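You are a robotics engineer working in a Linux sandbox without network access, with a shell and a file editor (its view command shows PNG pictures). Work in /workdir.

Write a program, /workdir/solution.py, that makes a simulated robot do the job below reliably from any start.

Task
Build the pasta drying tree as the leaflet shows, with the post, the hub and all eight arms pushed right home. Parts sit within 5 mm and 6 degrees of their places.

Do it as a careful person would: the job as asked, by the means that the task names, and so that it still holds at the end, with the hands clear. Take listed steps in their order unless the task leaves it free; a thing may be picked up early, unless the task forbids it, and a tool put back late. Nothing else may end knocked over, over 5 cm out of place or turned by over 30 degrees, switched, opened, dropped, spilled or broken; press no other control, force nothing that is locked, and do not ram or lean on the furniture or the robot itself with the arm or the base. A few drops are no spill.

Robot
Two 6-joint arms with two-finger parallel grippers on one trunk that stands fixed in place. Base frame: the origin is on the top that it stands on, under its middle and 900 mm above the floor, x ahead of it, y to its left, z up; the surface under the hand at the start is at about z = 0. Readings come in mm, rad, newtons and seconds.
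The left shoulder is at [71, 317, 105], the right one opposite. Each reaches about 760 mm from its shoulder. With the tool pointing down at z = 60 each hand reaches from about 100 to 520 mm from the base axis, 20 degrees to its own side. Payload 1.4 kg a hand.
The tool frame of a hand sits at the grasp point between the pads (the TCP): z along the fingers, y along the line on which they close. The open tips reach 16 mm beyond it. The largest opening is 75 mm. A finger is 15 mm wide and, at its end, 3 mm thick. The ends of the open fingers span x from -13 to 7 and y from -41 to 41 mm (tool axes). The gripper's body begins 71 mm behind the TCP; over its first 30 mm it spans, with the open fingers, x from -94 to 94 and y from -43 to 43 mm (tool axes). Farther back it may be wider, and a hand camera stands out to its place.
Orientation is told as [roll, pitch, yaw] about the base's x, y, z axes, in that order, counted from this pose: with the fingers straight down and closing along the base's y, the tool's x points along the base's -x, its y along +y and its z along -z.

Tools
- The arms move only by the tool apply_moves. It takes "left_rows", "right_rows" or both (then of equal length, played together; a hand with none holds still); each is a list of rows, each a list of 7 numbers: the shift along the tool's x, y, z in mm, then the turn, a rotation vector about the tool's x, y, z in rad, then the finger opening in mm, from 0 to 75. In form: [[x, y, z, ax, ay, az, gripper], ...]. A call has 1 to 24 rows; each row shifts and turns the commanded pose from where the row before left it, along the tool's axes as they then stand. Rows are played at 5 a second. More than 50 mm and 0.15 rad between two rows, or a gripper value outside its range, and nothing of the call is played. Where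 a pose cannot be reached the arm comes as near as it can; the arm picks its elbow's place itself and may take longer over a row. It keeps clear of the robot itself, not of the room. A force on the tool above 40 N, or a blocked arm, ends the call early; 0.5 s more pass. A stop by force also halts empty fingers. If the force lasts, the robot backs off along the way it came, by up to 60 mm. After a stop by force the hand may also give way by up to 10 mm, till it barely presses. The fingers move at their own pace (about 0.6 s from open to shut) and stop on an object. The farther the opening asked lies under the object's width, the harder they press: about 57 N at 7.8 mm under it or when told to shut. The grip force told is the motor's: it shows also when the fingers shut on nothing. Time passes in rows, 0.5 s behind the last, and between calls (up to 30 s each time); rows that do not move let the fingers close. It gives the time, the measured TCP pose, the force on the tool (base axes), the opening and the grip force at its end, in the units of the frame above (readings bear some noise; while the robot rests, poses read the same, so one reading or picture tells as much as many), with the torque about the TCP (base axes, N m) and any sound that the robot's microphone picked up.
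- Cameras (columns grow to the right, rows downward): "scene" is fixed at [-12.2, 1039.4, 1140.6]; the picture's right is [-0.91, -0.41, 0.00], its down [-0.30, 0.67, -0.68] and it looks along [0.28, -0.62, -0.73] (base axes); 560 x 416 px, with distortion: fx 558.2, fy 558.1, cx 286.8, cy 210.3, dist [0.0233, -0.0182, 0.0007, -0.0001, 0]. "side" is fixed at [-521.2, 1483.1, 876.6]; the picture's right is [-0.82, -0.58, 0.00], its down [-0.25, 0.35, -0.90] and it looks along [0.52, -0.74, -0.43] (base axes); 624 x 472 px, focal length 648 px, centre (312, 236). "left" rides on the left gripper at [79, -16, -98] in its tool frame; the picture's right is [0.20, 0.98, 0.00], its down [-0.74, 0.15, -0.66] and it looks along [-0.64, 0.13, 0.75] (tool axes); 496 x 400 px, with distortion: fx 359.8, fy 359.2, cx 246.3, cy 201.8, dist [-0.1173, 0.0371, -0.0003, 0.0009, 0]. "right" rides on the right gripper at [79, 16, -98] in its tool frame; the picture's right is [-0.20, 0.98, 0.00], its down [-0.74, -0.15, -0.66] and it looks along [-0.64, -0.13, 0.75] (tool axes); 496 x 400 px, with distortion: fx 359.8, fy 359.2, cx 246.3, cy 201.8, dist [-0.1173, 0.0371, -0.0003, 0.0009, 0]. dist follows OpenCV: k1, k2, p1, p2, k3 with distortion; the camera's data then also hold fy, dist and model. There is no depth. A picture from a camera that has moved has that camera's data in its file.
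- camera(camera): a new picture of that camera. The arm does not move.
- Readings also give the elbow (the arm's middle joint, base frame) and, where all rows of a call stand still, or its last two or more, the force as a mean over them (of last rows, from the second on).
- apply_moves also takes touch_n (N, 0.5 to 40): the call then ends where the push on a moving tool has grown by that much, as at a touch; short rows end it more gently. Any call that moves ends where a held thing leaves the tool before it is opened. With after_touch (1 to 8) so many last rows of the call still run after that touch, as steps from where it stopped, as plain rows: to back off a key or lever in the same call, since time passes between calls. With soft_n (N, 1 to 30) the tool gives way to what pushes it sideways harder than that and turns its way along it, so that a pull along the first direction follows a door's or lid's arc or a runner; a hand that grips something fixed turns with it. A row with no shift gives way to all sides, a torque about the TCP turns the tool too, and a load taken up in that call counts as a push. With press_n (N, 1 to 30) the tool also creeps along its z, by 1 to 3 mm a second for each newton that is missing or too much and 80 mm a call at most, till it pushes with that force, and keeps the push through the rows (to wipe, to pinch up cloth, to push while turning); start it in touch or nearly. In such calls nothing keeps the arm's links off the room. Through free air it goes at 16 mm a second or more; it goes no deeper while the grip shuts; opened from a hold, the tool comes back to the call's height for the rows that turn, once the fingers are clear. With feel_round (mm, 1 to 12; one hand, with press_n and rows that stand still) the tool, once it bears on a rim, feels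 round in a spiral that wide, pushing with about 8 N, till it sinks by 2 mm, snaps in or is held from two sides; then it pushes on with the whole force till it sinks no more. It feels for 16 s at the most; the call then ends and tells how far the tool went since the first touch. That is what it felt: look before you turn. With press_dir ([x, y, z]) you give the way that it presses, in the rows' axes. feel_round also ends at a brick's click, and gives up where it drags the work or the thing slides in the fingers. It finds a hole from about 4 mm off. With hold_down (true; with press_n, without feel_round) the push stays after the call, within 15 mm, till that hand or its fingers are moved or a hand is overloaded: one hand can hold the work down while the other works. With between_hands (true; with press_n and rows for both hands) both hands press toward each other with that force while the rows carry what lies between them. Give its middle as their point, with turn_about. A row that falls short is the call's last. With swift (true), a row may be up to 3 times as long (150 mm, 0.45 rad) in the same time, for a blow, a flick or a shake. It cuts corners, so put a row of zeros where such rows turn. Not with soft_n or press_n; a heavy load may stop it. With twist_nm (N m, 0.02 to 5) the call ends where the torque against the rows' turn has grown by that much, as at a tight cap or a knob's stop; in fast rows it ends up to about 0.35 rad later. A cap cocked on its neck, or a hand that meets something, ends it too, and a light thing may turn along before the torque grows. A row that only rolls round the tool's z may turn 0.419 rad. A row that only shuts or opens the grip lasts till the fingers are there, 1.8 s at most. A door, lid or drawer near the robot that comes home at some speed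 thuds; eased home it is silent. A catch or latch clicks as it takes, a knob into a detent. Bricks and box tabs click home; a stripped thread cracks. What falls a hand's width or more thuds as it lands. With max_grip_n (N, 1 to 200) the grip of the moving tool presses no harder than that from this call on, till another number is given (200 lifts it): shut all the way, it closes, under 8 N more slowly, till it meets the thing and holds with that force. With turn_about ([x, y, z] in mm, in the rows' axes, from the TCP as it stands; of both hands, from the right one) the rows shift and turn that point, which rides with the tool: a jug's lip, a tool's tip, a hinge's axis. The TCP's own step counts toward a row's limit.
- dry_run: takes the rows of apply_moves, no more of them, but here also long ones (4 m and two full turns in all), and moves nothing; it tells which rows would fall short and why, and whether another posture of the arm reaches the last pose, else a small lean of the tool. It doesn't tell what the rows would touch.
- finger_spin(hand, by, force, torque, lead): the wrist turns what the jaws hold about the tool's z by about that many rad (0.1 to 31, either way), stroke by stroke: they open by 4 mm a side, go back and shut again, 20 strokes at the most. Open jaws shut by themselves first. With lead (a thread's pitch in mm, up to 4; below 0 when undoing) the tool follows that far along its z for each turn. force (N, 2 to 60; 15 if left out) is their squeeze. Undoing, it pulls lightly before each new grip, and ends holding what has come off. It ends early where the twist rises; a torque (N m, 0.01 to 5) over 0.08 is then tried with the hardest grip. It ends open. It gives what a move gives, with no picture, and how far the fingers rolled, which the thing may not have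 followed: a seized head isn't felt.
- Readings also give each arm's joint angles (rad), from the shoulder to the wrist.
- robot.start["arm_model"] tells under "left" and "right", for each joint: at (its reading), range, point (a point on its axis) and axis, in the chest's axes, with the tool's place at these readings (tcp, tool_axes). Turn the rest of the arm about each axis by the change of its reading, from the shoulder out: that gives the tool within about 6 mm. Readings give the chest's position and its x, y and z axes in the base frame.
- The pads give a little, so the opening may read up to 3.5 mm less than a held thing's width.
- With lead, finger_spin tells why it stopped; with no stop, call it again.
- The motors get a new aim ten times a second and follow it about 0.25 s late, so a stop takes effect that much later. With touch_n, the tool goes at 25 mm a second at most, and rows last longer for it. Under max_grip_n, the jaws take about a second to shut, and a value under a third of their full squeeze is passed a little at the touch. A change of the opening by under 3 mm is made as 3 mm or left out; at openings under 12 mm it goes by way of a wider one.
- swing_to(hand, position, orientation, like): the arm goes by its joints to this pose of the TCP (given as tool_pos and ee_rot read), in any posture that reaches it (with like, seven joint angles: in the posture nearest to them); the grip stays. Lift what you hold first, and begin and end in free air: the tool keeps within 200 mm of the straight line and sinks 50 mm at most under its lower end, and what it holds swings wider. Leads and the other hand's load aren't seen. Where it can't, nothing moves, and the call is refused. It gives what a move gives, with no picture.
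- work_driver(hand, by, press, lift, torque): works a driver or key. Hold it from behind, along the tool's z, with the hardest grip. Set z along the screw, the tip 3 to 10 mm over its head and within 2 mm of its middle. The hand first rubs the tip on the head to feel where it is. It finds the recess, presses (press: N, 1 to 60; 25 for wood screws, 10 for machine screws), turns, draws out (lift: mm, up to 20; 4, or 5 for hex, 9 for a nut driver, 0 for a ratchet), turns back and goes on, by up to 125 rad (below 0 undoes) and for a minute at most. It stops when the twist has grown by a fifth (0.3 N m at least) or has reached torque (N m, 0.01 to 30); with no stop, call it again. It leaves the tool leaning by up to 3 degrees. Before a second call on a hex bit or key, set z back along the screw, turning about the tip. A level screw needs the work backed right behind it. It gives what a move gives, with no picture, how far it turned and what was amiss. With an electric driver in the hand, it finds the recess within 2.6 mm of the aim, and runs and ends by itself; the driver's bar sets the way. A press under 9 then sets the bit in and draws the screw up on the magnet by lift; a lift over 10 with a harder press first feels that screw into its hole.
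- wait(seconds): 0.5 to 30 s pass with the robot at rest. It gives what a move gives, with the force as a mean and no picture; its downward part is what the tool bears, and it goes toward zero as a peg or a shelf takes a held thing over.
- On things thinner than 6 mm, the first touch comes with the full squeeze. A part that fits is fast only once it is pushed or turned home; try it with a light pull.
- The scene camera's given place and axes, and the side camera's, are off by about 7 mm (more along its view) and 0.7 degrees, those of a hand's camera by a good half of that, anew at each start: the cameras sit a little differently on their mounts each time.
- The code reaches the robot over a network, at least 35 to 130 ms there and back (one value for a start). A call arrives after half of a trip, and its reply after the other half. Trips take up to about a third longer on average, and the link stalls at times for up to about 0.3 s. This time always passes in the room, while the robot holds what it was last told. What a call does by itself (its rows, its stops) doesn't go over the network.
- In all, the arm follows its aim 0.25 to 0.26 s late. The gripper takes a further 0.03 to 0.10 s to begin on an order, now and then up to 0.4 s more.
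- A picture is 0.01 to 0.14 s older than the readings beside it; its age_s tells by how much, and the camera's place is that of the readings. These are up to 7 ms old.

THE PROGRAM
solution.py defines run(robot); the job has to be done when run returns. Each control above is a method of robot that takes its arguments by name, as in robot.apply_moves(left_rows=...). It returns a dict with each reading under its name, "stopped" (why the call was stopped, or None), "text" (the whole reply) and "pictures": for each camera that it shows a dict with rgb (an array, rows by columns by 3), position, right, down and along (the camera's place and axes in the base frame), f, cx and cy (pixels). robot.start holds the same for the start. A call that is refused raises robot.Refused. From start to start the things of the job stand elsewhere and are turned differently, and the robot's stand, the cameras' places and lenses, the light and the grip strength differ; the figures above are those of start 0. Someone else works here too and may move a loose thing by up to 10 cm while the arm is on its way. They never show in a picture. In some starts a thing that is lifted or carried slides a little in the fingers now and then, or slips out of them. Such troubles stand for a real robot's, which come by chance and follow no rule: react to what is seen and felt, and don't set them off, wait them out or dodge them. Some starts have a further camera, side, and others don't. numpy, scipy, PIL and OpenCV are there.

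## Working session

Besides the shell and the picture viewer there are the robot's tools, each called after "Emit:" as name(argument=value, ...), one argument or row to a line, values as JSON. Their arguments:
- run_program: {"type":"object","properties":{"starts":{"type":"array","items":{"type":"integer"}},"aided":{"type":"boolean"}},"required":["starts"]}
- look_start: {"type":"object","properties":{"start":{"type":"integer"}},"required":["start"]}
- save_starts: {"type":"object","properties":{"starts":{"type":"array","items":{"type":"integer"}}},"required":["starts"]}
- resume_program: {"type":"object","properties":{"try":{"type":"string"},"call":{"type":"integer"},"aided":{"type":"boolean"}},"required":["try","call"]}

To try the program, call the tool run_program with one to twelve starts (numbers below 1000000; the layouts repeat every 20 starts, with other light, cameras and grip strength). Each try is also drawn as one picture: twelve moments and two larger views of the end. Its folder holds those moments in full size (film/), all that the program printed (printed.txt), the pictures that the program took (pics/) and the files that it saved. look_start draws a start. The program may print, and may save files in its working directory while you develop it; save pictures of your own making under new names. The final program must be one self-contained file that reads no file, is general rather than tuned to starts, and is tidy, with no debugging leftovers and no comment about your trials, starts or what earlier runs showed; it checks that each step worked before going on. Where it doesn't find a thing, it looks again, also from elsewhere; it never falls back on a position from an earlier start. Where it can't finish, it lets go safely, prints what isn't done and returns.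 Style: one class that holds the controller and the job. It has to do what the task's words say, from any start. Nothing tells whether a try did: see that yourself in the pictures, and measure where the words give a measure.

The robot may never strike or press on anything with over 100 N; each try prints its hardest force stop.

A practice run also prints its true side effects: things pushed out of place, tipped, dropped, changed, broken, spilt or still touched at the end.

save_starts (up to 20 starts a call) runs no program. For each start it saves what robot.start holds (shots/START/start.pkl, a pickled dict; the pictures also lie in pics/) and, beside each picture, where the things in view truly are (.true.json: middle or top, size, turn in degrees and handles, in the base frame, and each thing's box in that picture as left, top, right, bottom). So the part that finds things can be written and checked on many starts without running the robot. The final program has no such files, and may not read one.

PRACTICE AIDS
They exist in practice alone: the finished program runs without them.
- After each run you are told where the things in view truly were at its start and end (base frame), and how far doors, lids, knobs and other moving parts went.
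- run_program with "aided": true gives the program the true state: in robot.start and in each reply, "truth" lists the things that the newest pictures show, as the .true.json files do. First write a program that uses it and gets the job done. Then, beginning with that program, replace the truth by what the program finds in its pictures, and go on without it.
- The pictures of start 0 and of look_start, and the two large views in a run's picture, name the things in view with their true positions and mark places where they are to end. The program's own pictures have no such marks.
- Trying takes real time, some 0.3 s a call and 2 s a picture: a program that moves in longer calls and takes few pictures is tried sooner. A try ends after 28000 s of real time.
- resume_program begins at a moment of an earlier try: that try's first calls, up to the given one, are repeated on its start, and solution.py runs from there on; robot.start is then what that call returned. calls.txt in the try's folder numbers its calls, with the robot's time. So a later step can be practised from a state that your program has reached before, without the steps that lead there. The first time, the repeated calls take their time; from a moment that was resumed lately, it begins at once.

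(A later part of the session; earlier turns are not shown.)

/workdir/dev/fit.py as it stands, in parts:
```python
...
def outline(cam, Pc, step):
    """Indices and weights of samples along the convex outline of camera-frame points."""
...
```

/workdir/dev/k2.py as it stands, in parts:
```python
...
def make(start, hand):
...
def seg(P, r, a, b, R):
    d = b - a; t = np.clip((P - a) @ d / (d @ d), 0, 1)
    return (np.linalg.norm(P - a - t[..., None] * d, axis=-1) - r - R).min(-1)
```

View /workdir/tmp/m.png

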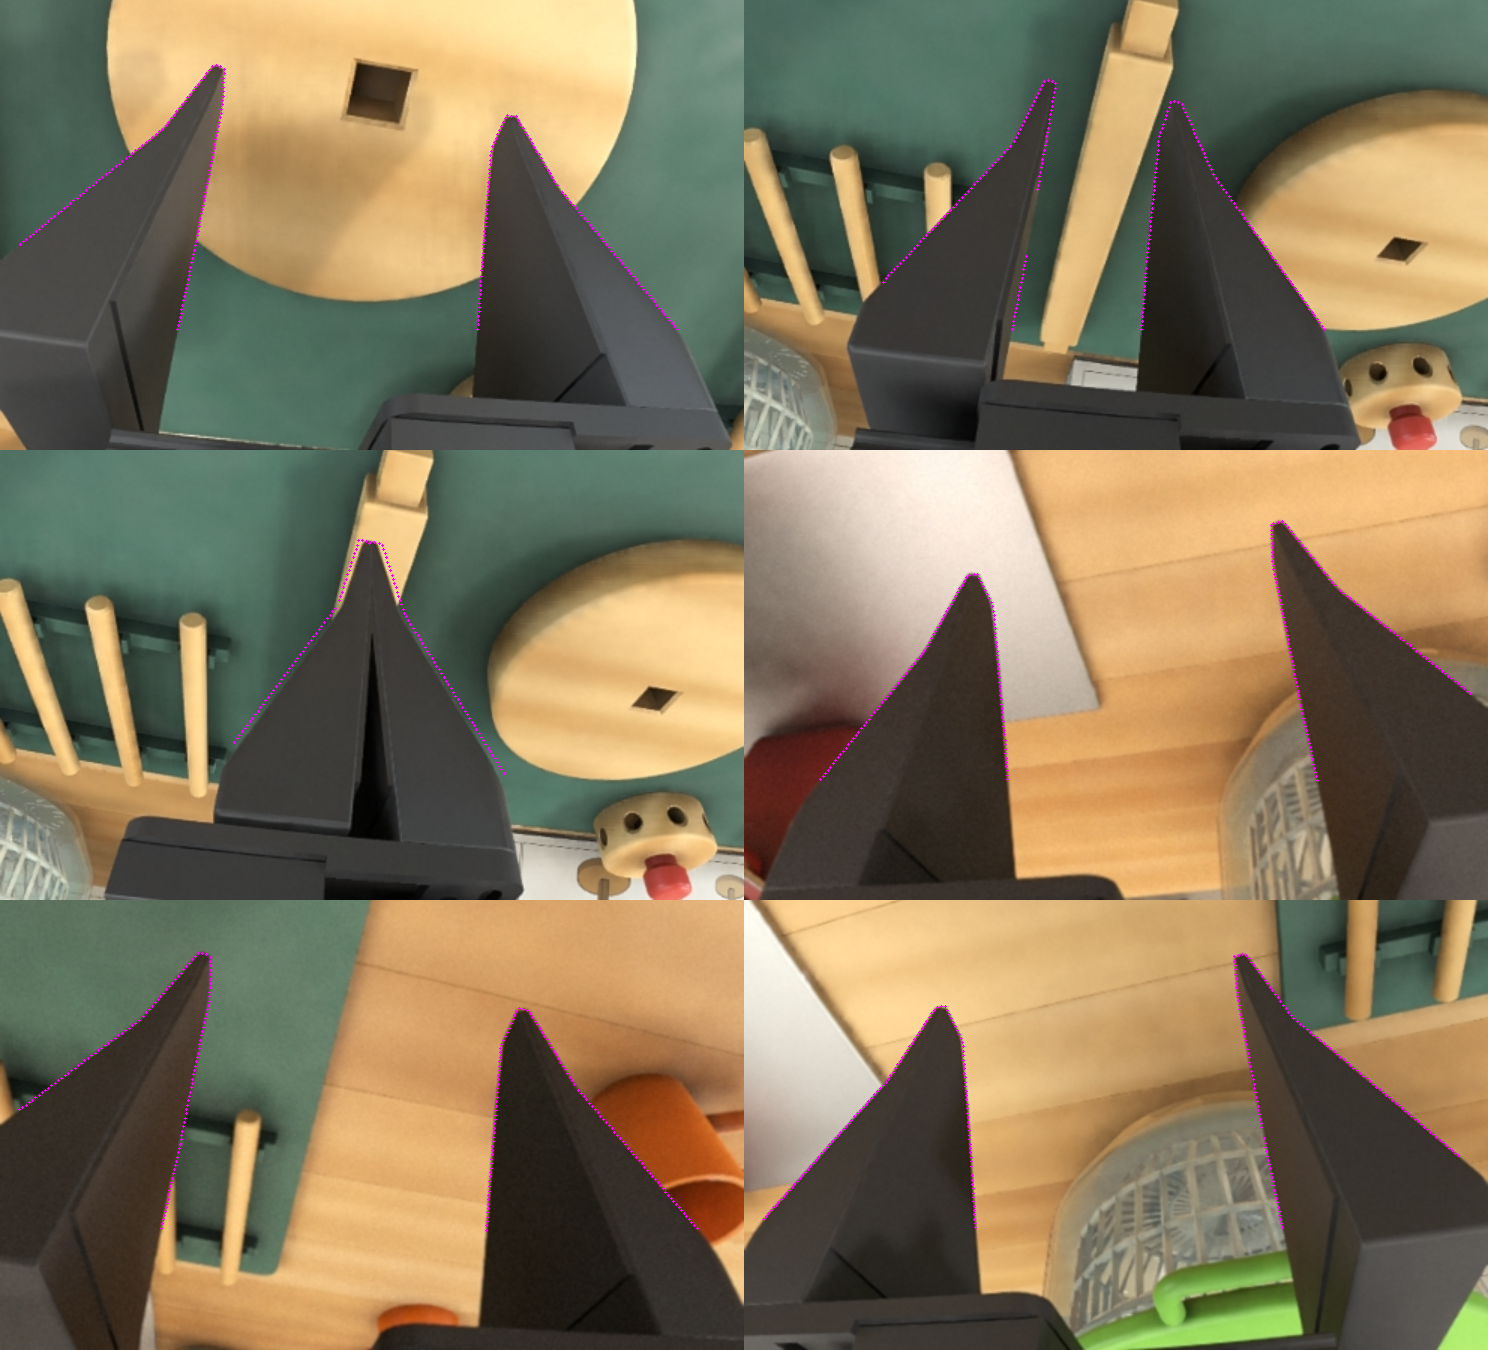

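```bash
mkdir -p /workdir/src; cd /workdir/src; cat > 0_head.py <<'EOF'
"""Builds the pasta drying tree: post into foot, hub onto post, eight arms into the hub.

The arms' readings are some degrees off, so one Kalman filter holds the errors of both arms and
the poses of all parts, and fits the parts' outlines to every hand-camera picture. The tree is
too light to push against, so its arms (called rods here) go in as opposite pairs, one from each
hand, and the tree is turned by its knob between pairs. Lengths are in mm, angles in rad.
"""
from types import SimpleNamespace as Rec

import cv2
import numpy as np
from numpy import pi, radians
from numpy.linalg import inv, norm
from scipy.spatial.transform import Rotation

X, Y, Z = np.eye(3)


def pose(R=np.eye(3), p=(0, 0, 0)):
    """4 x 4 transform; like the helpers below it also takes stacks."""
    R, p = np.asarray(R, float), np.asarray(p, float)
    T = np.zeros(np.broadcast_shapes(R.shape[:-2], p.shape[:-1]) + (4, 4))
    T[..., :3, :3], T[..., :3, 3], T[..., 3, 3] = R, p, 1
    return T


def shift(p):
    return pose(p=p)


def spin(axis, angle):
    """Turn about X, Y or Z."""
    k = int(np.argmax(axis))
    i, j = (k + 1) % 3, (k + 2) % 3
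    T = np.zeros(np.shape(angle) + (4, 4))
    T[..., k, k] = T[..., 3, 3] = 1
    T[..., i, i] = T[..., j, j] = np.cos(angle)
    T[..., j, i], T[..., i, j] = np.sin(angle), -np.sin(angle)
    return T


def twist(v):
    """Transform from a shift and a rotation vector."""
    v = np.array(v, float)
    return pose(Rotation.from_rotvec(v[..., 3:]).as_matrix(), v[..., :3])


def untwist(T):
    return np.concatenate([T[..., :3, 3], Rotation.from_matrix(T[..., :3, :3]).as_rotvec()], -1)


def screw(T):
    """Maps a small twist in frame T to the same motion in the base frame."""
    R = T[:3, :3]
    return np.block([[R, np.cross(np.eye(3), T[:3, 3]) @ R], [np.zeros((3, 3)), R]])


def carry(T, points):
    return np.asarray(points, float) @ T[..., :3, :3].swapaxes(-1, -2) + T[..., None, :3, 3]


def unit(v):
    return v / (norm(v, axis=-1, keepdims=True) + 1e-12)


def wrap(angle, period=2 * pi):
    return (angle + period / 2) % period - period / 2


def beads(a, b, radius):
    """Spheres (x, y, z, radius) strung from a to b."""
    n = int(np.ceil(norm(np.subtract(b, a)) / max(1.1 * radius, 10))) + 1
    return np.c_[np.linspace(a, b, n), np.full(n, radius)]


def ring(radius, z, n):
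    a = np.arange(n) * 2 * pi / n
    return np.c_[radius * np.cos(a), radius * np.sin(a), np.full(n, z)]


def square(half, z):
    return np.array([[half, half, z], [-half, half, z], [-half, -half, z], [half, -half, z]])


def disc(radius, z0, z1, bevel, n=48):
    """Corners of a cylinder with rounded rims."""
    steps = [(bevel, 0), (0.3 * bevel, 0.3 * bevel), (0, bevel)]
    return np.vstack([ring(radius - a, z, n) for a, b in steps for z in (z0 + b, z1 - b)])


def bar(half, z0, z1, bevel):
    """Corners of a square bar with bevelled edges."""
    low = half - bevel
    return np.vstack([square(1, z + s * dz) * [a, b, 1] for z, s in ((z0, 1), (z1, -1))
                      for a, b, dz in ((low, low, 0), (half, low, bevel), (low, half, bevel))])


# The kit. Each part goes into its seat along its own -z.
BOARD = 8.0
FOOT_HEIGHT = 26.0
SHOULDER, TENON = 110.0, 20.0
HUB_RADIUS, HUB_HEIGHT, HOLE_LEVEL, HOLE_DEPTH = 39.8, 34.0, 17.0, 22.0
KNOB_LEVEL = 51.0
ROD_HALF = 85.0
HOLE_FRAMES = (spin(Z, np.arange(8) * pi / 4) @ shift([HUB_RADIUS, 0, HOLE_LEVEL])
               @ spin(Y, pi / 2))
KIT = {
    'foot': Rec(solids=[('wood', disc(80, 0, FOOT_HEIGHT, 1.3, 96))],
                holes=[(shift(FOOT_HEIGHT * Z), square(8.6, -1.0))],
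                hull=[(80, 0, FOOT_HEIGHT)], balls=None),
    'post': Rec(solids=[('wood', bar(12, -SHOULDER, SHOULDER, 0.8)),
                        ('wood', bar(8.2, SHOULDER, SHOULDER + TENON, 0.8)),
                        ('wood', bar(8.2, -SHOULDER - TENON, -SHOULDER, 0.8))],
                holes=[], hull=[(15, -130, 130)], balls=beads(-117 * Z, 117 * Z, 15)),
    'hub': Rec(solids=[('wood', disc(HUB_RADIUS, 0, HUB_HEIGHT, 2.2)),
                       ('red', disc(14.8, 43, 59.5, 2.8, 32)),
                       ('mask', disc(11, HUB_HEIGHT, 44, 0, 12))],
               holes=[(T, ring(6.6, -1.0, 16)) for T in HOLE_FRAMES],
               hull=[(HUB_RADIUS, 0, HUB_HEIGHT), (15, HUB_HEIGHT, 60)],
               balls=np.c_[ring(24, 17, 8), np.full(8, 19)]),
    'rod': Rec(solids=[('wood', disc(6, -ROD_HALF, ROD_HALF, 1.5, 24))],
               holes=[], hull=[(6, -ROD_HALF, ROD_HALF)], balls=beads(-80 * Z, 80 * Z, 7)),
}

# The robot.
JOINTS = [0, 1, 3, 4, 5, 6]
AXES = [Z, Y, Y, Y, Z, X]
DOWN = spin(Y, pi)
STIFFNESS = np.array([320, 320, 320, 20, 14, 10.0])  # N m / rad
LEVERS = np.array([400, 450, 350, 240, 170, 110.0])  # mm of hand travel per rad
MASSES = [(1, 1.24, [132, 0, 0]), (2, 0.85, [126, 0, 0]), (3, 0.46, [52, 0, 30]),
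          (4, 0.35, [25, 0, 0]), (6, 0.65, [-38, 0, -85])]  # frame, kg, centre
# Sections of a finger: x from, x to, inner and outer face (from the opening), z.
FINGER = [(-5.6, 6.5, 0.2, 3.0, 16), (-28.8, 6.8, 0.8, 7.6, -11.2), (-62, 7, 3.3, 23.5, -50),
          (-80, 8, 3.3, 26, -71)]
# Spread of an arm's errors. Per joint: offset, give per N m, play under gravity, play by the
# way it last moved, and a rest that changes with posture. Then base, camera mount, edge bias.
ARM_ERRORS = np.r_[radians([1.2, 1.2, 1.2, 2.2, 2.2, 2.2]),
                   radians([0.05, 0.08, 0.08, 0.6, 0.6, 0.6]), radians([0.2] * 6),
                   radians([0.05] * 6), radians([0.05, 0.05, 0.05, 0.12, 0.12, 0.12]),
                   [8] * 3, radians([0.6] * 3), 2.6, 2.6, 4.2, radians([0.25] * 3), 0.2]
DRIFT, BASE, MOUNT, BIAS = np.arange(24, 30), np.arange(30, 36), np.arange(36, 42), 42


class TreeBuilder:
    """The controller and the job."""

    def __init__(self, robot):
        self.robot = robot
        self.rng = np.random.default_rng(0)
        self.size = 0
        self.left, self.right = self.arms = [self.make_arm(name) for name in ('left', 'right')]
        kinds = ['foot', 'post', 'hub'] + ['rod'] * 8
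        self.parts = [Rec(name=f'{kind} {k}', kind=kind, slots=self.reserve(6), T=None, parent=None)
                      for k, kind in enumerate(kinds)]
        self.foot, self.post, self.hub, *self.rods = self.parts
        self.cov = np.zeros((self.size, self.size))
        for arm in self.arms:
            self.cov[arm.slots, arm.slots] = ARM_ERRORS ** 2
        self.bench = np.array([[0, -250], [470, 620.0]])  # corners of the area free of clutter
        self.note(robot.start)

    def reserve(self, n):
        """Indices of n new entries in the filter's state."""
        self.size += n
        return np.arange(self.size - n, self.size)

EOF
cat > 1_kin.py <<'EOF'
    # ---------------------------------------------------------------- kinematics

    def make_arm(self, name):
        """Link lengths, joint limits and collision spheres from the robot's own arm model."""
        start = self.robot.start
        model = {key: np.array(value) for key, value in start['arm_model'][name].items()}
        chest = pose(np.array(start['chest axes']).T, start['chest position'])
        point = carry(chest, model['point'][JOINTS])
        axis = unit(model['axis'][JOINTS] @ chest[:3, :3].T)
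        tool = chest @ twist(untwist(pose(model['tool_axes'].T, model['tcp'])))
        wrist = point[5] + axis[5] * ((point[4] - point[5]) @ axis[5])
        lengths = [norm((point[1] - point[0])[:2]), norm(point[2] - point[1]),
                   norm(point[3] - point[2]), norm(wrist - point[3]), 0]
        flange = spin(Y, pi / 2) @ shift((tool[:3, 3] - wrist) @ tool[:3, :3])
        links = [shift([*point[0][:2], point[1][2]])] + [shift(d * X) for d in lengths] + [flange]
        arm = Rec(name=name, kind='hand', links=links, slots=self.reserve(len(ARM_ERRORS)),
                  errors=np.zeros(len(ARM_ERRORS)), way=np.zeros(6), load=np.zeros(6),
                  trim=np.zeros(6), grip=75.0, held=None)
        q = self.solve(arm, tool)
        frames = self.chain(arm, q)
        sign = np.sign([frames[k][:3, :3] @ AXES[k] @ axis[k] for k in range(6)])
        arm.limits = np.sort(q + sign * (model['range'][JOINTS].T - model['at'][JOINTS]), 0)
        arm.limits[0, 2] = radians(8)  # the elbow stays bent one way
        upper, fore, hand = lengths[1:4]
        knee = [14, 0, 58]
        arm.balls = [beads([0, 0, -85], [15, 0, 0], 45), beads(40 * X, upper * X, 38),
                     np.vstack([beads(0 * X, knee, 42), beads(knee, fore * X, 34)]),
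                     np.vstack([beads(-12 * Y, 12 * Y, 36), beads(35 * X, hand * X, 36),
                                beads([hand, 0, 45], [hand, 0, 62], 37)])]
        reading = self.reading(start, name)
        arm.lens = inv(reading) @ self.camera_pose(start['pictures'][name])
        arm.q = arm.goal = arm.sent = self.solve(arm, reading)
        return arm

    @staticmethod
    def reading(reply, name):
        turn = Rotation.from_euler('xyz', reply[name + '_ee_rot']).as_matrix()
        return pose(turn, reply[name + '_tool_pos']) @ DOWN

    @staticmethod
    def camera_pose(picture):
        axes = np.array([picture['right'], picture['down'], picture['along']]).T
        return twist(untwist(pose(axes, picture['position'])))

    @staticmethod
    def chain(arm, q, T=np.eye(4)):
        """Frames of the six links and the tool of a flawless arm."""
        frames = []
        for k in range(6):
            T = T @ arm.links[k] @ spin(AXES[k], q[..., k])
            frames.append(T)
        return frames + [T @ arm.links[6]]

    @staticmethod
    def solve(arm, T):
        """Joint angles of a flawless arm; out of reach, the elbow comes out straight."""
        wrist = T @ inv(arm.links[6])
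        x, y, z = np.moveaxis(wrist[..., :3, 3] - arm.links[0][:3, 3], -1, 0)
        azimuth = np.arctan2(y, x)
        R = spin(Z, -azimuth) @ wrist
        yaw, pitch = np.arcsin(R[..., 1, 0].clip(-1, 1)), np.arctan2(-R[..., 2, 0], R[..., 0, 0])
        offset, upper, fore, hand = (link[0, 3] for link in arm.links[1:5])
        r, z = np.hypot(x, y) - offset - hand * np.cos(pitch), z + hand * np.sin(pitch)
        bend = np.arccos(np.clip((r * r + z * z - upper ** 2 - fore ** 2) / (2 * upper * fore), -1, 1))
        lift = -np.arctan2(z, r) - np.arctan2(fore * np.sin(bend), upper + fore * np.cos(bend))
        R = spin(Z, -yaw) @ spin(Y, -pitch) @ R
        roll = np.arctan2(R[..., 2, 1], R[..., 1, 1])
        return np.stack([azimuth, lift, bend, pitch - lift - bend, yaw, roll], -1)

    @staticmethod
    def torques(frames, point, force):
        """Joint torques (N m) from a force at a point."""
        return np.stack([(np.cross(point - F[..., :3, 3], force) * (F[..., :3, :3] @ a)).sum(-1)
                         for F, a in zip(frames, AXES)], -1) / 1000

    def error_terms(self, arm, q):
        """What the five kinds of joint error are multiplied by."""
        frames = self.chain(arm, q)
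        torque = arm.load + sum(
            self.torques(frames, carry(frames[k], [centre])[..., 0, :], -9.81 * mass * Z)
            * (np.arange(6) <= k) for k, mass, centre in MASSES)
        return np.stack(np.broadcast_arrays(1.0, torque, np.tanh(torque / 0.05), arm.way, 1.0), -2)

    def joint_errors(self, arm, q):
        return (self.error_terms(arm, q) * arm.errors[:30].reshape(5, 6)).sum(-2)

    @staticmethod
    def base(arm):
        return arm.links[0] @ twist(arm.errors[BASE]) @ inv(arm.links[0])

    def frames(self, arm, q):
        """Where the links and the tool truly are at the reading q."""
        return self.chain(arm, q + self.joint_errors(arm, q), self.base(arm))

    def aim(self, arm, T):
        """The reading at which the tool truly is at T."""
        q = self.solve(arm, inv(self.base(arm)) @ T)
        return q - self.joint_errors(arm, q - self.joint_errors(arm, q))

    @staticmethod
    def slack(arm, q):
        """Angle left to the nearest joint limit."""
        return np.minimum(q - arm.limits[0], arm.limits[1] - q).min(-1)

    # ---------------------------------------------------------------- the filter

    def where(self, thing):
        """Pose of a hand or a part. A part's T is relative to the hand or part that bears it."""
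        if thing is None:
            return np.eye(4)
        if thing.kind == 'hand':
            return self.frames(thing, thing.q)[6]
        return self.where(thing.parent) @ thing.T

    def eye(self, arm):
        return self.where(arm) @ self.mount(arm)

    @staticmethod
    def mount(arm):
        return arm.lens @ twist(arm.errors[MOUNT])

    def motion(self, thing):
        """How a hand or part moves with each entry of the state (6 x size)."""
        if thing is not None and thing.kind != 'hand':
            G = self.motion(thing.parent)
            G[:, thing.slots] += screw(self.where(thing))
            return G
        G = np.zeros((6, self.size))
        if thing is not None:
            joints = np.array([screw(F)[:, 3:] @ a for F, a in zip(self.frames(thing, thing.q), AXES)])
            G[:, thing.slots[:30]] = np.tile(joints.T, 5) * self.error_terms(thing, thing.q).ravel()
            G[:, thing.slots[BASE]] = screw(thing.links[0])
        return G

    def nudge(self, step):
        for arm in self.arms:
            arm.errors = arm.errors + step[arm.slots]
        for part in self.known():
            part.T = part.T @ twist(step[part.slots])

    def known(self):
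        return [part for part in self.parts if part.T is not None]

    def put(self, part, parent, T, mm, degrees):
        """Starts a part afresh at T on its parent, with this spread along and about its axes."""
        part.parent, part.T = parent, T
        self.cov[part.slots] = self.cov[:, part.slots] = 0
        self.loosen(part, mm, degrees)

    def loosen(self, part, mm, degrees, about=np.eye(4)):
        """Allows for the part having moved, along and about the axes of a frame on it."""
        spread = screw(about) * np.r_[np.ones(3) * mm, np.ones(3) * radians(degrees)]
        self.cov[np.ix_(part.slots, part.slots)] += spread @ spread.T

    def note(self, reply):
        """Takes in new readings. An arm that has moved forgets its posture-bound error."""
        self.reply = reply
        for arm in self.arms:
            q = self.solve(arm, self.reading(reply, arm.name))
            keep = np.exp(-norm(q - arm.q) / 0.8)
            slots = arm.slots[DRIFT]
            self.cov[slots] *= keep
            self.cov[:, slots] *= keep
            self.cov[slots, slots] += (1 - keep ** 2) * ARM_ERRORS[DRIFT] ** 2
            arm.errors[DRIFT] *= keep
            arm.way = np.clip(arm.way + (q - arm.q) / radians(0.15), -1, 1)
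            arm.q, arm.width = q, reply[arm.name + '_gripper_width']

EOF
cat > 2_vis.py <<'EOF'
    # ---------------------------------------------------------------- vision

    @staticmethod
    def shot(arm, picture):
        image = picture['rgb'].astype(np.float32)
        return Rec(arm=arm, image=image, size=np.array(image.shape[1::-1]), f=picture['f'],
                   focal=np.array([picture['f'], picture.get('fy', picture['f'])]),
                   centre=np.array([picture['cx'], picture['cy']]),
                   dist=picture.get('dist', np.zeros(5)))

    @staticmethod
    def pixels(shot, points):
        """Pixels of points in the camera's frame."""
        x, y = np.moveaxis(points[..., :2] / np.maximum(points[..., 2:], 1), -1, 0)
        k1, k2, p1, p2, k3 = shot.dist
        r = np.minimum(x * x + y * y, 1.5)
        gain = 1 + r * (k1 + r * (k2 + r * k3))
        return shot.centre + shot.focal * np.stack([x * gain + 2 * p1 * x * y + p2 * (r + 2 * x * x),
                                                    y * gain + 2 * p2 * x * y + p1 * (r + 2 * y * y)], -1)

    @staticmethod
    def colours(shot, pixels):
        u, v = np.moveaxis(pixels.astype(np.float32), -1, 0)
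        return cv2.remap(shot.image, u.copy(), v.copy(), cv2.INTER_LINEAR, borderMode=cv2.BORDER_REPLICATE)

    @staticmethod
    def likeness(kind, colours):
        """A measure that is higher on that kind of surface than around it."""
        red, green, blue = np.moveaxis(colours, -1, 0)
        if kind == 'wood':
            return 3 * (red - (green + blue) / 2) / (red + green + blue + 60)
        if kind == 'red':
            return 3 * (red - green) / (red + green + blue + 60)
        return -0.5 * np.log(colours.max(-1) + 30)

    @staticmethod
    def finger_solids(width):
        """Three convex pieces for each finger, and the gripper's body."""
        solids = [np.array([[x, side * (width / 2 + y), z] for x0, x1, y0, y1, z in FINGER[k:k + 2]
                            for x, y in ((x0, y0), (x1, y0), (x1, y1), (x0, (y0 + y1) / 2 - 1.4))])
                  for side in (-1, 1) for k in range(3)]
        return solids + [np.vstack([square(1, z) * [54, 66, 1] - 40 * X for z in (-56, -90)])]

    @staticmethod
    def hull(points):
        """The outline of a convex solid in the camera's frame, as far as it is in front."""
        front, back = points[points[:, 2] >= 15], points[points[:, 2] < 15]
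        if len(front) < 3:
            return None
        if len(back):
            way = unit(back.mean(0) - front.mean(0))
            front = np.vstack([front, front + way * (15 - front[:, 2:]) / way[2]])
        flat = (1000 * front[:, :2] / front[:, 2:]).astype(np.float32)
        return front[cv2.convexHull(flat)[:, 0].tolist() if False else
                     cv2.convexHull(flat, returnPoints=False)[:, 0]]

    @staticmethod
    def beyond(outline, points):
        """How far (rad) points are seen outside an outline."""
        sides = unit(np.cross(np.roll(outline, -1, 0), outline))
        return (unit(points) @ sides.T).max(1)

    @staticmethod
    def trace(outline, step):
        """Points along an outline, evenly spaced as seen, and the outline's direction there."""
        ahead = np.roll(outline, -1, 0)
        lengths = norm(unit(ahead) - unit(outline), axis=1)
        ends = np.cumsum(lengths)
        at = np.arange(step / 2, ends[-1], step)
        k = np.searchsorted(ends, at)
        t = 1 - (ends[k] - at) / lengths[k]
        a, b = norm(outline[k], axis=1), norm(ahead[k], axis=1)
        t = t * a / (t * a + (1 - t) * b)
        return outline[k] + t[:, None] * (ahead - outline)[k], unit(ahead - outline)[k]

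    def outlines(self, shot):
        """Outlines of the own fingers and of all parts and their holes, in the camera's frame."""
        arm = shot.arm
        view, found = inv(self.eye(arm)), []
        for k, solid in enumerate(self.finger_solids(arm.width)):
            kind = 'finger' if k in (0, 1, 3, 4) else 'mask'
            found.append((arm, kind, self.hull(carry(inv(self.mount(arm)), solid))))
        for part in self.known():
            T = view @ self.where(part)
            found += [(part, kind, self.hull(carry(T, solid))) for kind, solid in KIT[part.kind].solids]
            for face, rim in KIT[part.kind].holes:
                face = T @ face
                if face[2, 3] > 40 and unit(face[:3, 3]) @ face[:3, 2] < -0.4:
                    found.append((part, 'hole', self.hull(carry(face, rim))))
        return [Rec(owner=owner, kind=kind, line=line) for owner, kind, line in found
                if line is not None and len(line) > 2]

    def in_view(self, shot, points):
        """Which points lie in the picture and not behind a robot arm."""
        pixels = self.pixels(shot, points)
        seen = (points[:, 2] > 20) & (pixels > 4).all(1) & (pixels < shot.size - 5).all(1)
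        for arm in self.arms:
            links = self.balls(arm, arm.q, held=False)
            balls = np.vstack(links[:2] if arm is shot.arm else links)
            centres = carry(inv(self.eye(shot.arm)), balls[:, :3])
            along = np.clip(unit(points[seen]) @ centres.T, 0, norm(points[seen], axis=1)[:, None])
            apart = (centres ** 2).sum(1) + along ** 2 - 2 * along * (unit(points[seen]) @ centres.T)
            seen[seen] = (apart > (balls[:, 3] + 1) ** 2).all(1)
        return seen

    def edges(self, shot, things):
        """Visible edge points of these things, each with how it shifts across the edge."""
        arm, outlines = shot.arm, self.outlines(shot)
        eye, eye_motion, edges = self.eye(arm), self.motion(arm), []
        eye_motion[:, arm.slots[MOUNT]] = screw(eye)
        for shape in outlines:
            if shape.kind == 'mask' or shape.owner not in things:
                continue
            points, ways = self.trace(shape.line, (2.5 if shape.kind == 'hole' else 4) / shot.f)
            seen = self.in_view(shot, points)
            for other in outlines:
                if other is not shape and seen.any() and self.may_hide(other, shape):
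                    margin = 5 if other.owner is arm and shape.owner is not arm else 2.5
                    seen[seen] = self.beyond(other.line, points[seen]) > margin / shot.f
            if not seen.any():
                continue
            points, ways = points[seen], ways[seen]
            pixels = self.pixels(shot, points)
            slopes = np.stack([(self.pixels(shot, points + 0.01 * a) - pixels) / 0.01 for a in (X, Y, Z)], -1)
            normals = unit(np.einsum('nij,nj->ni', slopes, ways))[:, ::-1] * [1, -1]
            push = np.einsum('ni,nij->nj', normals, slopes) @ eye[:3, :3].T
            J = np.c_[push, np.cross(carry(eye, points), push)] @ (self.motion(shape.owner) - eye_motion)
            bias = shape.kind in ('wood', 'red')
            J[:, arm.slots[BIAS]] = bias
            noise = np.hypot(0.3, (0.4 if shape.kind == 'hole' else 0.12) * shot.f / points[:, 2])
            edges.append(Rec(owner=shape.owner, kind=shape.kind, normals=normals, J=J, noise=noise,
                             pixels=pixels + normals * bias * arm.errors[BIAS]))
        return edges

    @staticmethod
    def may_hide(other, shape):
        """Whether an edge is of no use where it overlaps this other outline."""
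        if other.kind == 'hole':
            return False
        if shape.kind == 'finger':
            return other.owner is shape.owner
        if shape.kind in ('hole', 'red'):
            return other.owner is not shape.owner and (
                other.owner.kind != 'foot' and (other.owner.kind, shape.owner.kind) != ('post', 'hub'))
        return True

    def profiles(self, shot, edge, reach):
        """Colours across an edge at half-pixel steps, and how like an edge each step is."""
        steps = np.arange(-2 * reach - 5, 2 * reach + 6) / 2
        across = edge.pixels[:, None] + steps[:, None] * edge.normals[:, None]
        aside = (edge.normals[:, ::-1] * [1, -1])[:, None]
        colours = sum(self.colours(shot, across + k * aside) for k in (-1, 0, 1)) / 3
        like = self.likeness(edge.kind, colours)
        return colours, like[:, 3:-7] - like[:, 7:-3]

    def locate_edge(self, shot, edge, reach):
        """Sets how far out each point's edge is in the picture, and whether there is one."""
        colours, response = self.profiles(shot, edge, reach)
        steps = np.arange(-2 * reach, 2 * reach + 1) / 2
        best = (response * np.exp(-0.5 * (steps / reach) ** 2)).argmax(1)
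        rows = np.arange(len(best))
        window = colours[rows[:, None], best[:, None] + np.arange(11)]
        inner, outer = window[:, :2].mean(1), window[:, -2:].mean(1)
        change = inner - outer
        share = np.einsum('nkc,nc->nk', window[:, 2:-2] - outer[:, None], change)
        share /= (change ** 2).sum(1)[:, None] + 1e-6
        edge.offset = steps[best] - 1.75 + 0.5 * share.clip(-0.1, 1.1).sum(1)
        edge.found = (response[rows, best] > 0.09) & (norm(change, axis=1) > 22)
        edge.wooden = self.likeness('wood', colours[:, [0, -1]]) > 0.1

    def lock_on(self, shot, edges):
        """The likeliest change of state that lays uncertain edges on those of the picture."""
        J = np.vstack([edge.J for edge in edges])
        values, vectors = np.linalg.eigh(self.cov)
        root = vectors * np.sqrt(values.clip(0))
        U, S, Vt = np.linalg.svd(J @ root, full_matrices=False)
        moves, reach = (U * S)[:, :8], 45
        spread = norm(moves, axis=1).max()
        if spread < 2:
            return np.zeros(self.size)
        response = np.vstack([self.profiles(shot, edge, reach)[1] for edge in edges]).clip(0, 0.25)
        mean, scatter = np.zeros(moves.shape[1]), 1.3 * np.eye(moves.shape[1])
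        for blur in np.geomspace(max(spread / 3, 2), 1.5, 5):
            smooth = cv2.dilate(response.astype(np.float32), np.ones((1, int(blur) * 2 + 1)))
            smooth = cv2.GaussianBlur(smooth, (0, 1), blur)
            draws = mean + self.rng.normal(size=(1500, len(mean))) @ scatter
            draws[0] = mean
            index = np.rint(2 * (draws @ moves.T + reach)).astype(int).clip(0, 4 * reach)
            score = smooth[np.arange(len(J)), index].sum(1) - 0.15 * (draws ** 2).sum(1)
            elite = draws[np.argsort(-score)[:30]]
            mean, scatter = elite[0], np.linalg.cholesky(np.cov(elite.T) + 1e-4 * np.eye(len(mean))).T
        return root @ (mean @ Vt[:len(mean)])

    def align(self, shot, things, search):
        """Moves the state until the things' edges match. Gives the edges and the new covariance."""
        total, cov = np.zeros(self.size), self.cov
        edges = self.edges(shot, things)
        if search and edges:
            total = self.lock_on(shot, edges)
            self.nudge(total)
        for reach in (9, 6, 4, 3, 3):
            edges = self.edges(shot, things)
            if not edges:
                break
            for edge in edges:
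                self.locate_edge(shot, edge, reach)
            J, offset, noise = (np.concatenate([getattr(edge, key) for edge in edges])
                                for key in ('J', 'offset', 'noise'))
            trust = np.concatenate([edge.found / (3 + edge.found.sum() / 25) for edge in edges])
            step = np.zeros(self.size)
            for width in np.geomspace(reach / 2, max(0.7, reach / 6), 3):
                weight = trust / (noise * (1 + ((offset - J @ step) / np.hypot(width, noise)) ** 2)) ** 2
                info = J.T @ (J * weight[:, None])
                cov = np.linalg.solve(np.eye(self.size) + self.cov @ info, self.cov)
                step = cov @ (J.T @ (weight * offset) + info @ total) - total
            self.nudge(step)
            total += step
        return edges, (cov + cov.T) / 2

    def fit(self, shot, things, search=True):
        """Updates the filter from a picture. Gives the things that it confirms and refutes."""
        state = [arm.errors for arm in self.arms], [part.T for part in self.parts]
        things, refuted = list(things), []
        while True:
            edges, cov = self.align(shot, things, search)
            support = [self.support([edge for edge in edges if edge.owner is thing]) for thing in things]
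            if min(support, default=1, key=lambda s: 1 if s is None else s) in (None,) or \
                    min([s for s in support if s is not None], default=1) > 0.55:
                self.cov = cov
                return [thing for thing, s in zip(things, support) if s is not None], refuted
            refuted.append(things.pop(int(np.argmin([1 if s is None else s for s in support]))))
            for arm, errors in zip(self.arms, state[0]):
                arm.errors = errors
            for part, T in zip(self.parts, state[1]):
                part.T = T

    @staticmethod
    def support(edges):
        """The share of a thing's outline that is there, leaving out wood seen against wood."""
        hits = count = 0
        for edge in edges:
            hit = edge.found & (abs(edge.offset) < 0.8 + edge.noise)
            hits += hit.sum()
            count += (hit | ~edge.wooden.all(1)).sum() if edge.kind == 'wood' else hit.sum()
        return hits / count if count >= 12 else None

EOF
```

```text
(no output)
```

```bash
cd /workdir; cat > dev/st4.py <<'EOF'
import sys; sys.path.insert(0,'/workdir/dev')
from k2 import *
import pickle
np.set_printoptions(suppress=True,precision=0,linewidth=190)
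s=pickle.load(open('shots/0/start.pkl','rb'))
AR={h:make(s,h) for h in ('left','right')}
def grasp(u,a,phi):
    v=np.cross([0,0,-1.],u); v/=np.linalg.norm(v); y=rot(u*phi)@v; n=np.cross(u,y)
    return np.c_[np.cos(a)*u-np.sin(a)*n,y,np.sin(a)*u+np.cos(a)*n]
u=np.array([-1.,0,0])
for foot in [(325,220),(325,170),(325,270),(275,270)]:
    print(foot)
    for dy in (224,268,312,356,-226,-270,-314,-358):
        A=AR['left' if dy>0 else 'right']; p=np.array([foot[0]+95-30,foot[1]+dy,24.]); txt=''
        for m in (0,10,20,30):
            best=-99
            for a in range(0,45):
                for phi in (-m,m):
                    T=np.array([pose(grasp(u,np.radians(a),np.radians(phi)),p+[0,0,z]) for z in (0,30)])
                    if slack(A,solve(A,T)).min()>np.radians(4): best=max(best,a)
            txt+='  phi%d: a<=%d'%(m,best)
        print('  ',dy,txt)
EOF
export OMP_NUM_THREADS=1; python3 dev/st4.py; python3 - <<'EOF'
import json,glob
for i in (0,1,3,8):
    t=json.load(open(glob.glob(f'/workdir/shots/{i}/pics/*scene.true.json')[0]))['things']
    print(i,[(x['name'],x.get('centre'),x.get('size'),x.get('yaw')) for x in t if 'drying' not in x['name']])
EOF
```

```text
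(325, 220)
   224   phi0: a<=13  phi10: a<=16  phi20: a<=18  phi30: a<=20
   268   phi0: a<=10  phi10: a<=15  phi20: a<=18  phi30: a<=21
   312   phi0: a<=7  phi10: a<=13  phi20: a<=18  phi30: a<=21
   356   phi0: a<=3  phi10: a<=11  phi20: a<=17  phi30: a<=21
   -226   phi0: a<=1  phi10: a<=9  phi20: a<=16  phi30: a<=21
   -270   phi0: a<=6  phi10: a<=12  phi20: a<=18  phi30: a<=21
   -314   phi0: a<=9  phi10: a<=14  phi20: a<=18  phi30: a<=21
   -358   phi0: a<=12  phi10: a<=16  phi20: a<=18  phi30: a<=20
(325, 170)
   224   phi0: a<=14  phi10: a<=16  phi20: a<=17  phi30: a<=17
   268   phi0: a<=13  phi10: a<=16  phi20: a<=18  phi30: a<=19
   312   phi0: a<=11  phi10: a<=15  phi20: a<=18  phi30: a<=21
   356   phi0: a<=8  phi10: a<=14  phi20: a<=18  phi30: a<=21
   -226   phi0: a<=6  phi10: a<=13  phi20: a<=18  phi30: a<=21
   -270   phi0: a<=10  phi10: a<=15  phi20: a<=18  phi30: a<=21
   -314   phi0: a<=12  phi10: a<=16  phi20: a<=18  phi30: a<=20
   -358   phi0: a<=14  phi10: a<=16  phi20: a<=18  phi30: a<=18
(325, 270)
   224   phi0: a<=10  phi10: a<=15  phi20: a<=18  phi30: a<=21
   268   phi0: a<=7  phi10: a<=13  phi20: a<=18  phi30: a<=21
   312   phi0: a<=3  phi10: a<=10  phi20: a<=16  phi30: a<=21
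   356   phi0: a<=-99  phi10: a<=6  phi20: a<=13  phi30: a<=19
   -226   phi0: a<=-99  phi10: a<=4  phi20: a<=12  phi30: a<=18
   -270   phi0: a<=0  phi10: a<=9  phi20: a<=15  phi30: a<=20
   -314   phi0: a<=5  phi10: a<=12  phi20: a<=17  phi30: a<=21
   -358   phi0: a<=9  phi10: a<=14  phi20: a<=18  phi30: a<=21
(275, 270)
   224   phi0: a<=17  phi10: a<=22  phi20: a<=26  phi30: a<=28
   268   phi0: a<=15  phi10: a<=21  phi20: a<=26  phi30: a<=29
   312   phi0: a<=10  phi10: a<=19  phi20: a<=25  phi30: a<=29
   356   phi0: a<=5  phi10: a<=15  phi20: a<=22  phi30: a<=28
   -226   phi0: a<=2  phi10: a<=13  phi20: a<=21  phi30: a<=27
   -270   phi0: a<=8  phi10: a<=17  phi20: a<=24  phi30: a<=29
   -314   phi0: a<=13  phi10: a<=20  phi20: a<=25  phi30: a<=29
   -358   phi0: a<=16  phi10: a<=22  phi20: a<=26  phi30: a<=28
0 [('pasta dough piece', [320.0, -360.0, 8.0], [85.0, 70.0, 16.0], 100.0), ('salad spinner lid', [658.0, -220.0, 143.0], None, None), ('spinner basket', [660.0, -220.0, 57.0], None, None), ('salad spinner', [669.0, -220.0, 70.0], [256.0, 273.0, 140.0], -90.0), ('bean cup', [289.0, 799.0, 35.0], [109.0, 64.0, 70.0], 120.0), ('salad spinner crank', [707.0, -220.0, 184.0], None, None)]
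1 [('green pastry board', [365.0, 170.0, 12.0], [780.0, 320.0, 23.0], -90.0), ('pasta dough piece', [320.0, -410.0, 8.0], [85.0, 70.0, 16.0], 100.0), ('salad spinner lid', [658.0, -270.0, 143.0], None, None), ('spinner basket', [660.0, -270.0, 57.0], None, None)]
3 [('pasta dough piece', [320.0, -310.0, 8.0], [85.0, 70.0, 16.0], 100.0), ('salad spinner lid', [658.0, -170.0, 143.0], None, None), ('spinner basket', [660.0, -170.0, 57.0], None, None), ('salad spinner', [669.0, -170.0, 70.0], [256.0, 273.0, 140.0], -90.0), ('salad spinner crank', [707.0, -170.0, 184.0], None, None), ('bean cup', [289.0, 849.0, 35.0], [109.0, 64.0, 70.0], 120.0)]
8 [('pasta dough piece', [270.0, -310.0, 8.0], [85.0, 70.0, 16.0], 100.0), ('salad spinner lid', [608.0, -170.0, 143.0], None, None), ('spinner basket', [610.0, -170.0, 57.0], None, None), ('salad spinner', [619.0, -170.0, 70.0], [256.0, 273.0, 140.0], -90.0), ('salad spinner crank', [657.0, -170.0, 184.0], None, None), ('bean cup', [239.0, 849.0, 35.0], [109.0, 64.0, 70.0], 120.0)]
```

```bash
cd /workdir; cat > dev/st5.py <<'EOF'
import sys; sys.path.insert(0,'/workdir/dev')
from k2 import *
import pickle
np.set_printoptions(suppress=True,precision=0,linewidth=190)
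s=pickle.load(open('shots/0/start.pkl','rb'))
AR={h:make(s,h) for h in ('left','right')}
for A in AR.values(): A.lim[2,0]=np.radians(10)
Z=272
def grasp(u,a,phi):
    v=np.cross([0,0,-1.],u); v/=np.linalg.norm(v); y=rot(u*phi)@v; n=np.cross(u,y)
    return np.c_[np.cos(a)*u-np.sin(a)*n,y,np.sin(a)*u+np.cos(a)*n]
others=range(1,8)
def margin(h,c,psi,a,d):
    C=np.arange(-90,91,5)+(180 if a>90 else 0)
    A=AR[h]; o=np.array([np.cos(np.radians(psi)),np.sin(np.radians(psi)),0])
    T=np.array([[pose(grasp(-o,np.radians(a),np.radians(phi)),c+o*(18+d+b)) for b in (0,40)] for phi in C])
    q=solve(A,T); sl=np.degrees(slack(A,q).min(1)); ok=sl>0
    if not ok.any(): return -9,0,q[0,0]
    B=balls(A,q[ok],20); P=np.concatenate([b[0] for b in B],-2); r=np.concatenate([b[1] for b in B])
    cl=np.minimum(seg(P,r,c*[1,1,0],c+[0,0,30],14),seg(P,r,c-[0,0,1],c,41)+6)
    for k in others: cl=np.minimum(cl,seg(P,r,c,c+190*rot([0,0,k*np.pi/4])@o,6))
    U=np.concatenate([B[0][0],B[1][0]],-2); ru=np.r_[B[0][1],B[1][1]]
    cl=np.minimum(cl,(np.linalg.norm(B[4][0][...,None,:]-U[...,None,:,:],axis=-1)-B[4][1][:,None]-ru).min((-1,-2)))
    m=np.minimum(cl.min(1),sl[ok]); k=m.argmax()
    return m[k],C[ok][k],q[ok][k,0]
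for tree in eval(sys.argv[1]):
    c=np.array([*tree,Z],float); P=range(30,166,15)
    print(tree,'psiL',' '.join('%4d'%p for p in P))
    for h,a,d in (('right',140,60),('right',140,85),('right',150,85),('right',140,110),('left',140,60),('left',140,85),('left',155,85),('left',0,55),('left',10,55),('left',-10,70)):
        print('   %5s %3d %3d'%(h,a,d),' '.join('%4d'%margin(h,c,p+(180 if h=='right' else 0),a,d)[0] for p in P))
EOF
export OMP_NUM_THREADS=1; python3 dev/st5.py "[(325,220),(360,195),(325,170),(360,245),(310,245),(420,200)]"
```

```text
(325, 220) psiL   30   45   60   75   90  105  120  135  150  165
   right 140  60   26   25   18   23   26   23   19   15   -1  -17
   right 140  85   36   36   31   36   36   36   32   19    3  -15
   right 150  85   27   26    7   20   27   27   27   20    7  -17
   right 140 110   43   41   34   41   43   41   37   20    0  -14
    left 140  60   -9   -9   -9   -9  -36    5   19   21   12    8
    left 140  85   -9   -9   -9   -9   -9  -15   16   23    8    4
    left 155  85   -9   -9   -9  -25  -15   16   18   11   -9   -9
    left   0  55    2    7   10   14   14   13  -26   -9   -9   -9
    left  10  55   -9    2   10   13   14   14    4   -9   -9   -9
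    left -10  70    8   14   18   18   17   12   -9   -9   -9   -9
(360, 195) psiL   30   45   60   75   90  105  120  135  150  165
   right 140  60   26   25   17   26   26   23   19   11  -10  -26
   right 140  85   36   36   29   36   36   36   31   18   -5  -21
   right 150  85   27   22    7   25   28   27   26   14    0  -17
   right 140 110   44   41   34   41   44   41   32   16  -11  -21
    left 140  60   -9   -9   -9  -36  -10   19   23   24   18   14
    left 140  85   -9   -9   -9   -9  -15   13   25   27   14   11
    left 155  85   -9   -9  -30  -15    9   22   23   17    0   -9
    left   0  55    2   10   13   14   14   11  -16   -9   -9   -9
    left  10  55  -12    6   10   14   17   18  -12   -9   -9   -9
    left -10  70   10   14   18   18   18    5  -34   -9   -9   -9
(325, 170) psiL   30   45   60   75   90  105  120  135  150  165
   right 140  60   28   28   24   28   28   27   23   18    1  -26
   right 140  85   39   37   31   36   39   36   32   18   -5  -21
   right 150  85   31   27   12   27   31   31   27   20    7  -17
   right 140 110   44   41   33   41   44   41   33   15  -11  -21
    left 140  60   -9   -9   -9  -36    3   19   23   20   11   14
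    left 140  85   -9   -9   -9   -9  -15   16   25   16    7   10
    left 155  85   -9   -9  -25  -15   13   20   18    3   -9   -9
    left   0  55    7   10   14   14   14    2   -9   -9   -9   -9
    left  10  55    1    7   12   14   16   11  -21   -9   -9   -9
    left -10  70   14   17   18   18   14  -16   -9   -9   -9   -9
(360, 245) psiL   30   45   60   75   90  105  120  135  150  165
   right 140  60   19   17    4   15   19   19   15    5  -17  -26
   right 140  85   32   30   17   28   32   32   25   12  -15  -21
   right 150  85   20   14  -16   13   20   20   20    8   -8  -26
   right 140 110   41   41   26   39   41   38   30   18  -14   -9
    left 140  60   -9   -9   -9   -9  -26    5   19   23   22   12
    left 140  85   -9   -9   -9   -9   -9  -15   19   25   20    9
    left 155  85   -9   -9   -9  -25  -15   14   21   20    6   -9
    left   0  55   -8    7   10   14   14   14    2  -32   -9   -9
    left  10  55   -9    0    7   13   14   17   11  -12   -9   -9
    left -10  70    3   14   17   18   18   15  -16   -9   -9   -9
(310, 245) psiL   30   45   60   75   90  105  120  135  150  165
   right 140  60   23   23   15   19   23   23   19   15   -1  -17
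   right 140  85   36   36   28   32   36   35   32   19    3  -15
   right 150  85   27   20    7   14   24   27   22   17    5  -17
   right 140 110   42   41   35   39   42   41   35   24    0  -14
    left 140  60   -9   -9   -9   -9   -9  -36   11   19   10    5
    left 140  85   -9   -9   -9   -9   -9   -9   -9   13    7    1
    left 155  85   -9   -9   -9   -9  -25    3   16   12   -9   -9
    left   0  55   -8    7   10   11   13   12    2   -9   -9   -9
    left  10  55   -9   -6    6   10   13   14   13   -9   -9   -9
    left -10  70   -6   14   15   18   16   14  -34   -9   -9   -9
(420, 200) psiL   30   45   60   75   90  105  120  135  150  165
   right 140  60   19   15   11   19   19   19   15   -1  -17   -9
   right 140  85   32   26   25   32   32   29   19    3  -15   -9
   right 150  85   20    7    0   20   21   20   14    7  -16  -35
   right 140 110   41   37   34   41   41   34   26    7  -14   -9
    left 140  60   -9   -9   -9  -26    5   23   26   27   26   19
    left 140  85   -9   -9   -9  -21   -5   20   32   32   29   17
    left 155  85   -9   -9  -25  -15   13   25   25   25   14    1
    left   0  55   -3    7   10   14   15   13  -16  -32   -9   -9
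    left  10  55  -12    1   10   14   18   18    1  -12   -9   -9
    left -10  70    3   14   18   18   18    9  -16   -9   -9   -9
```

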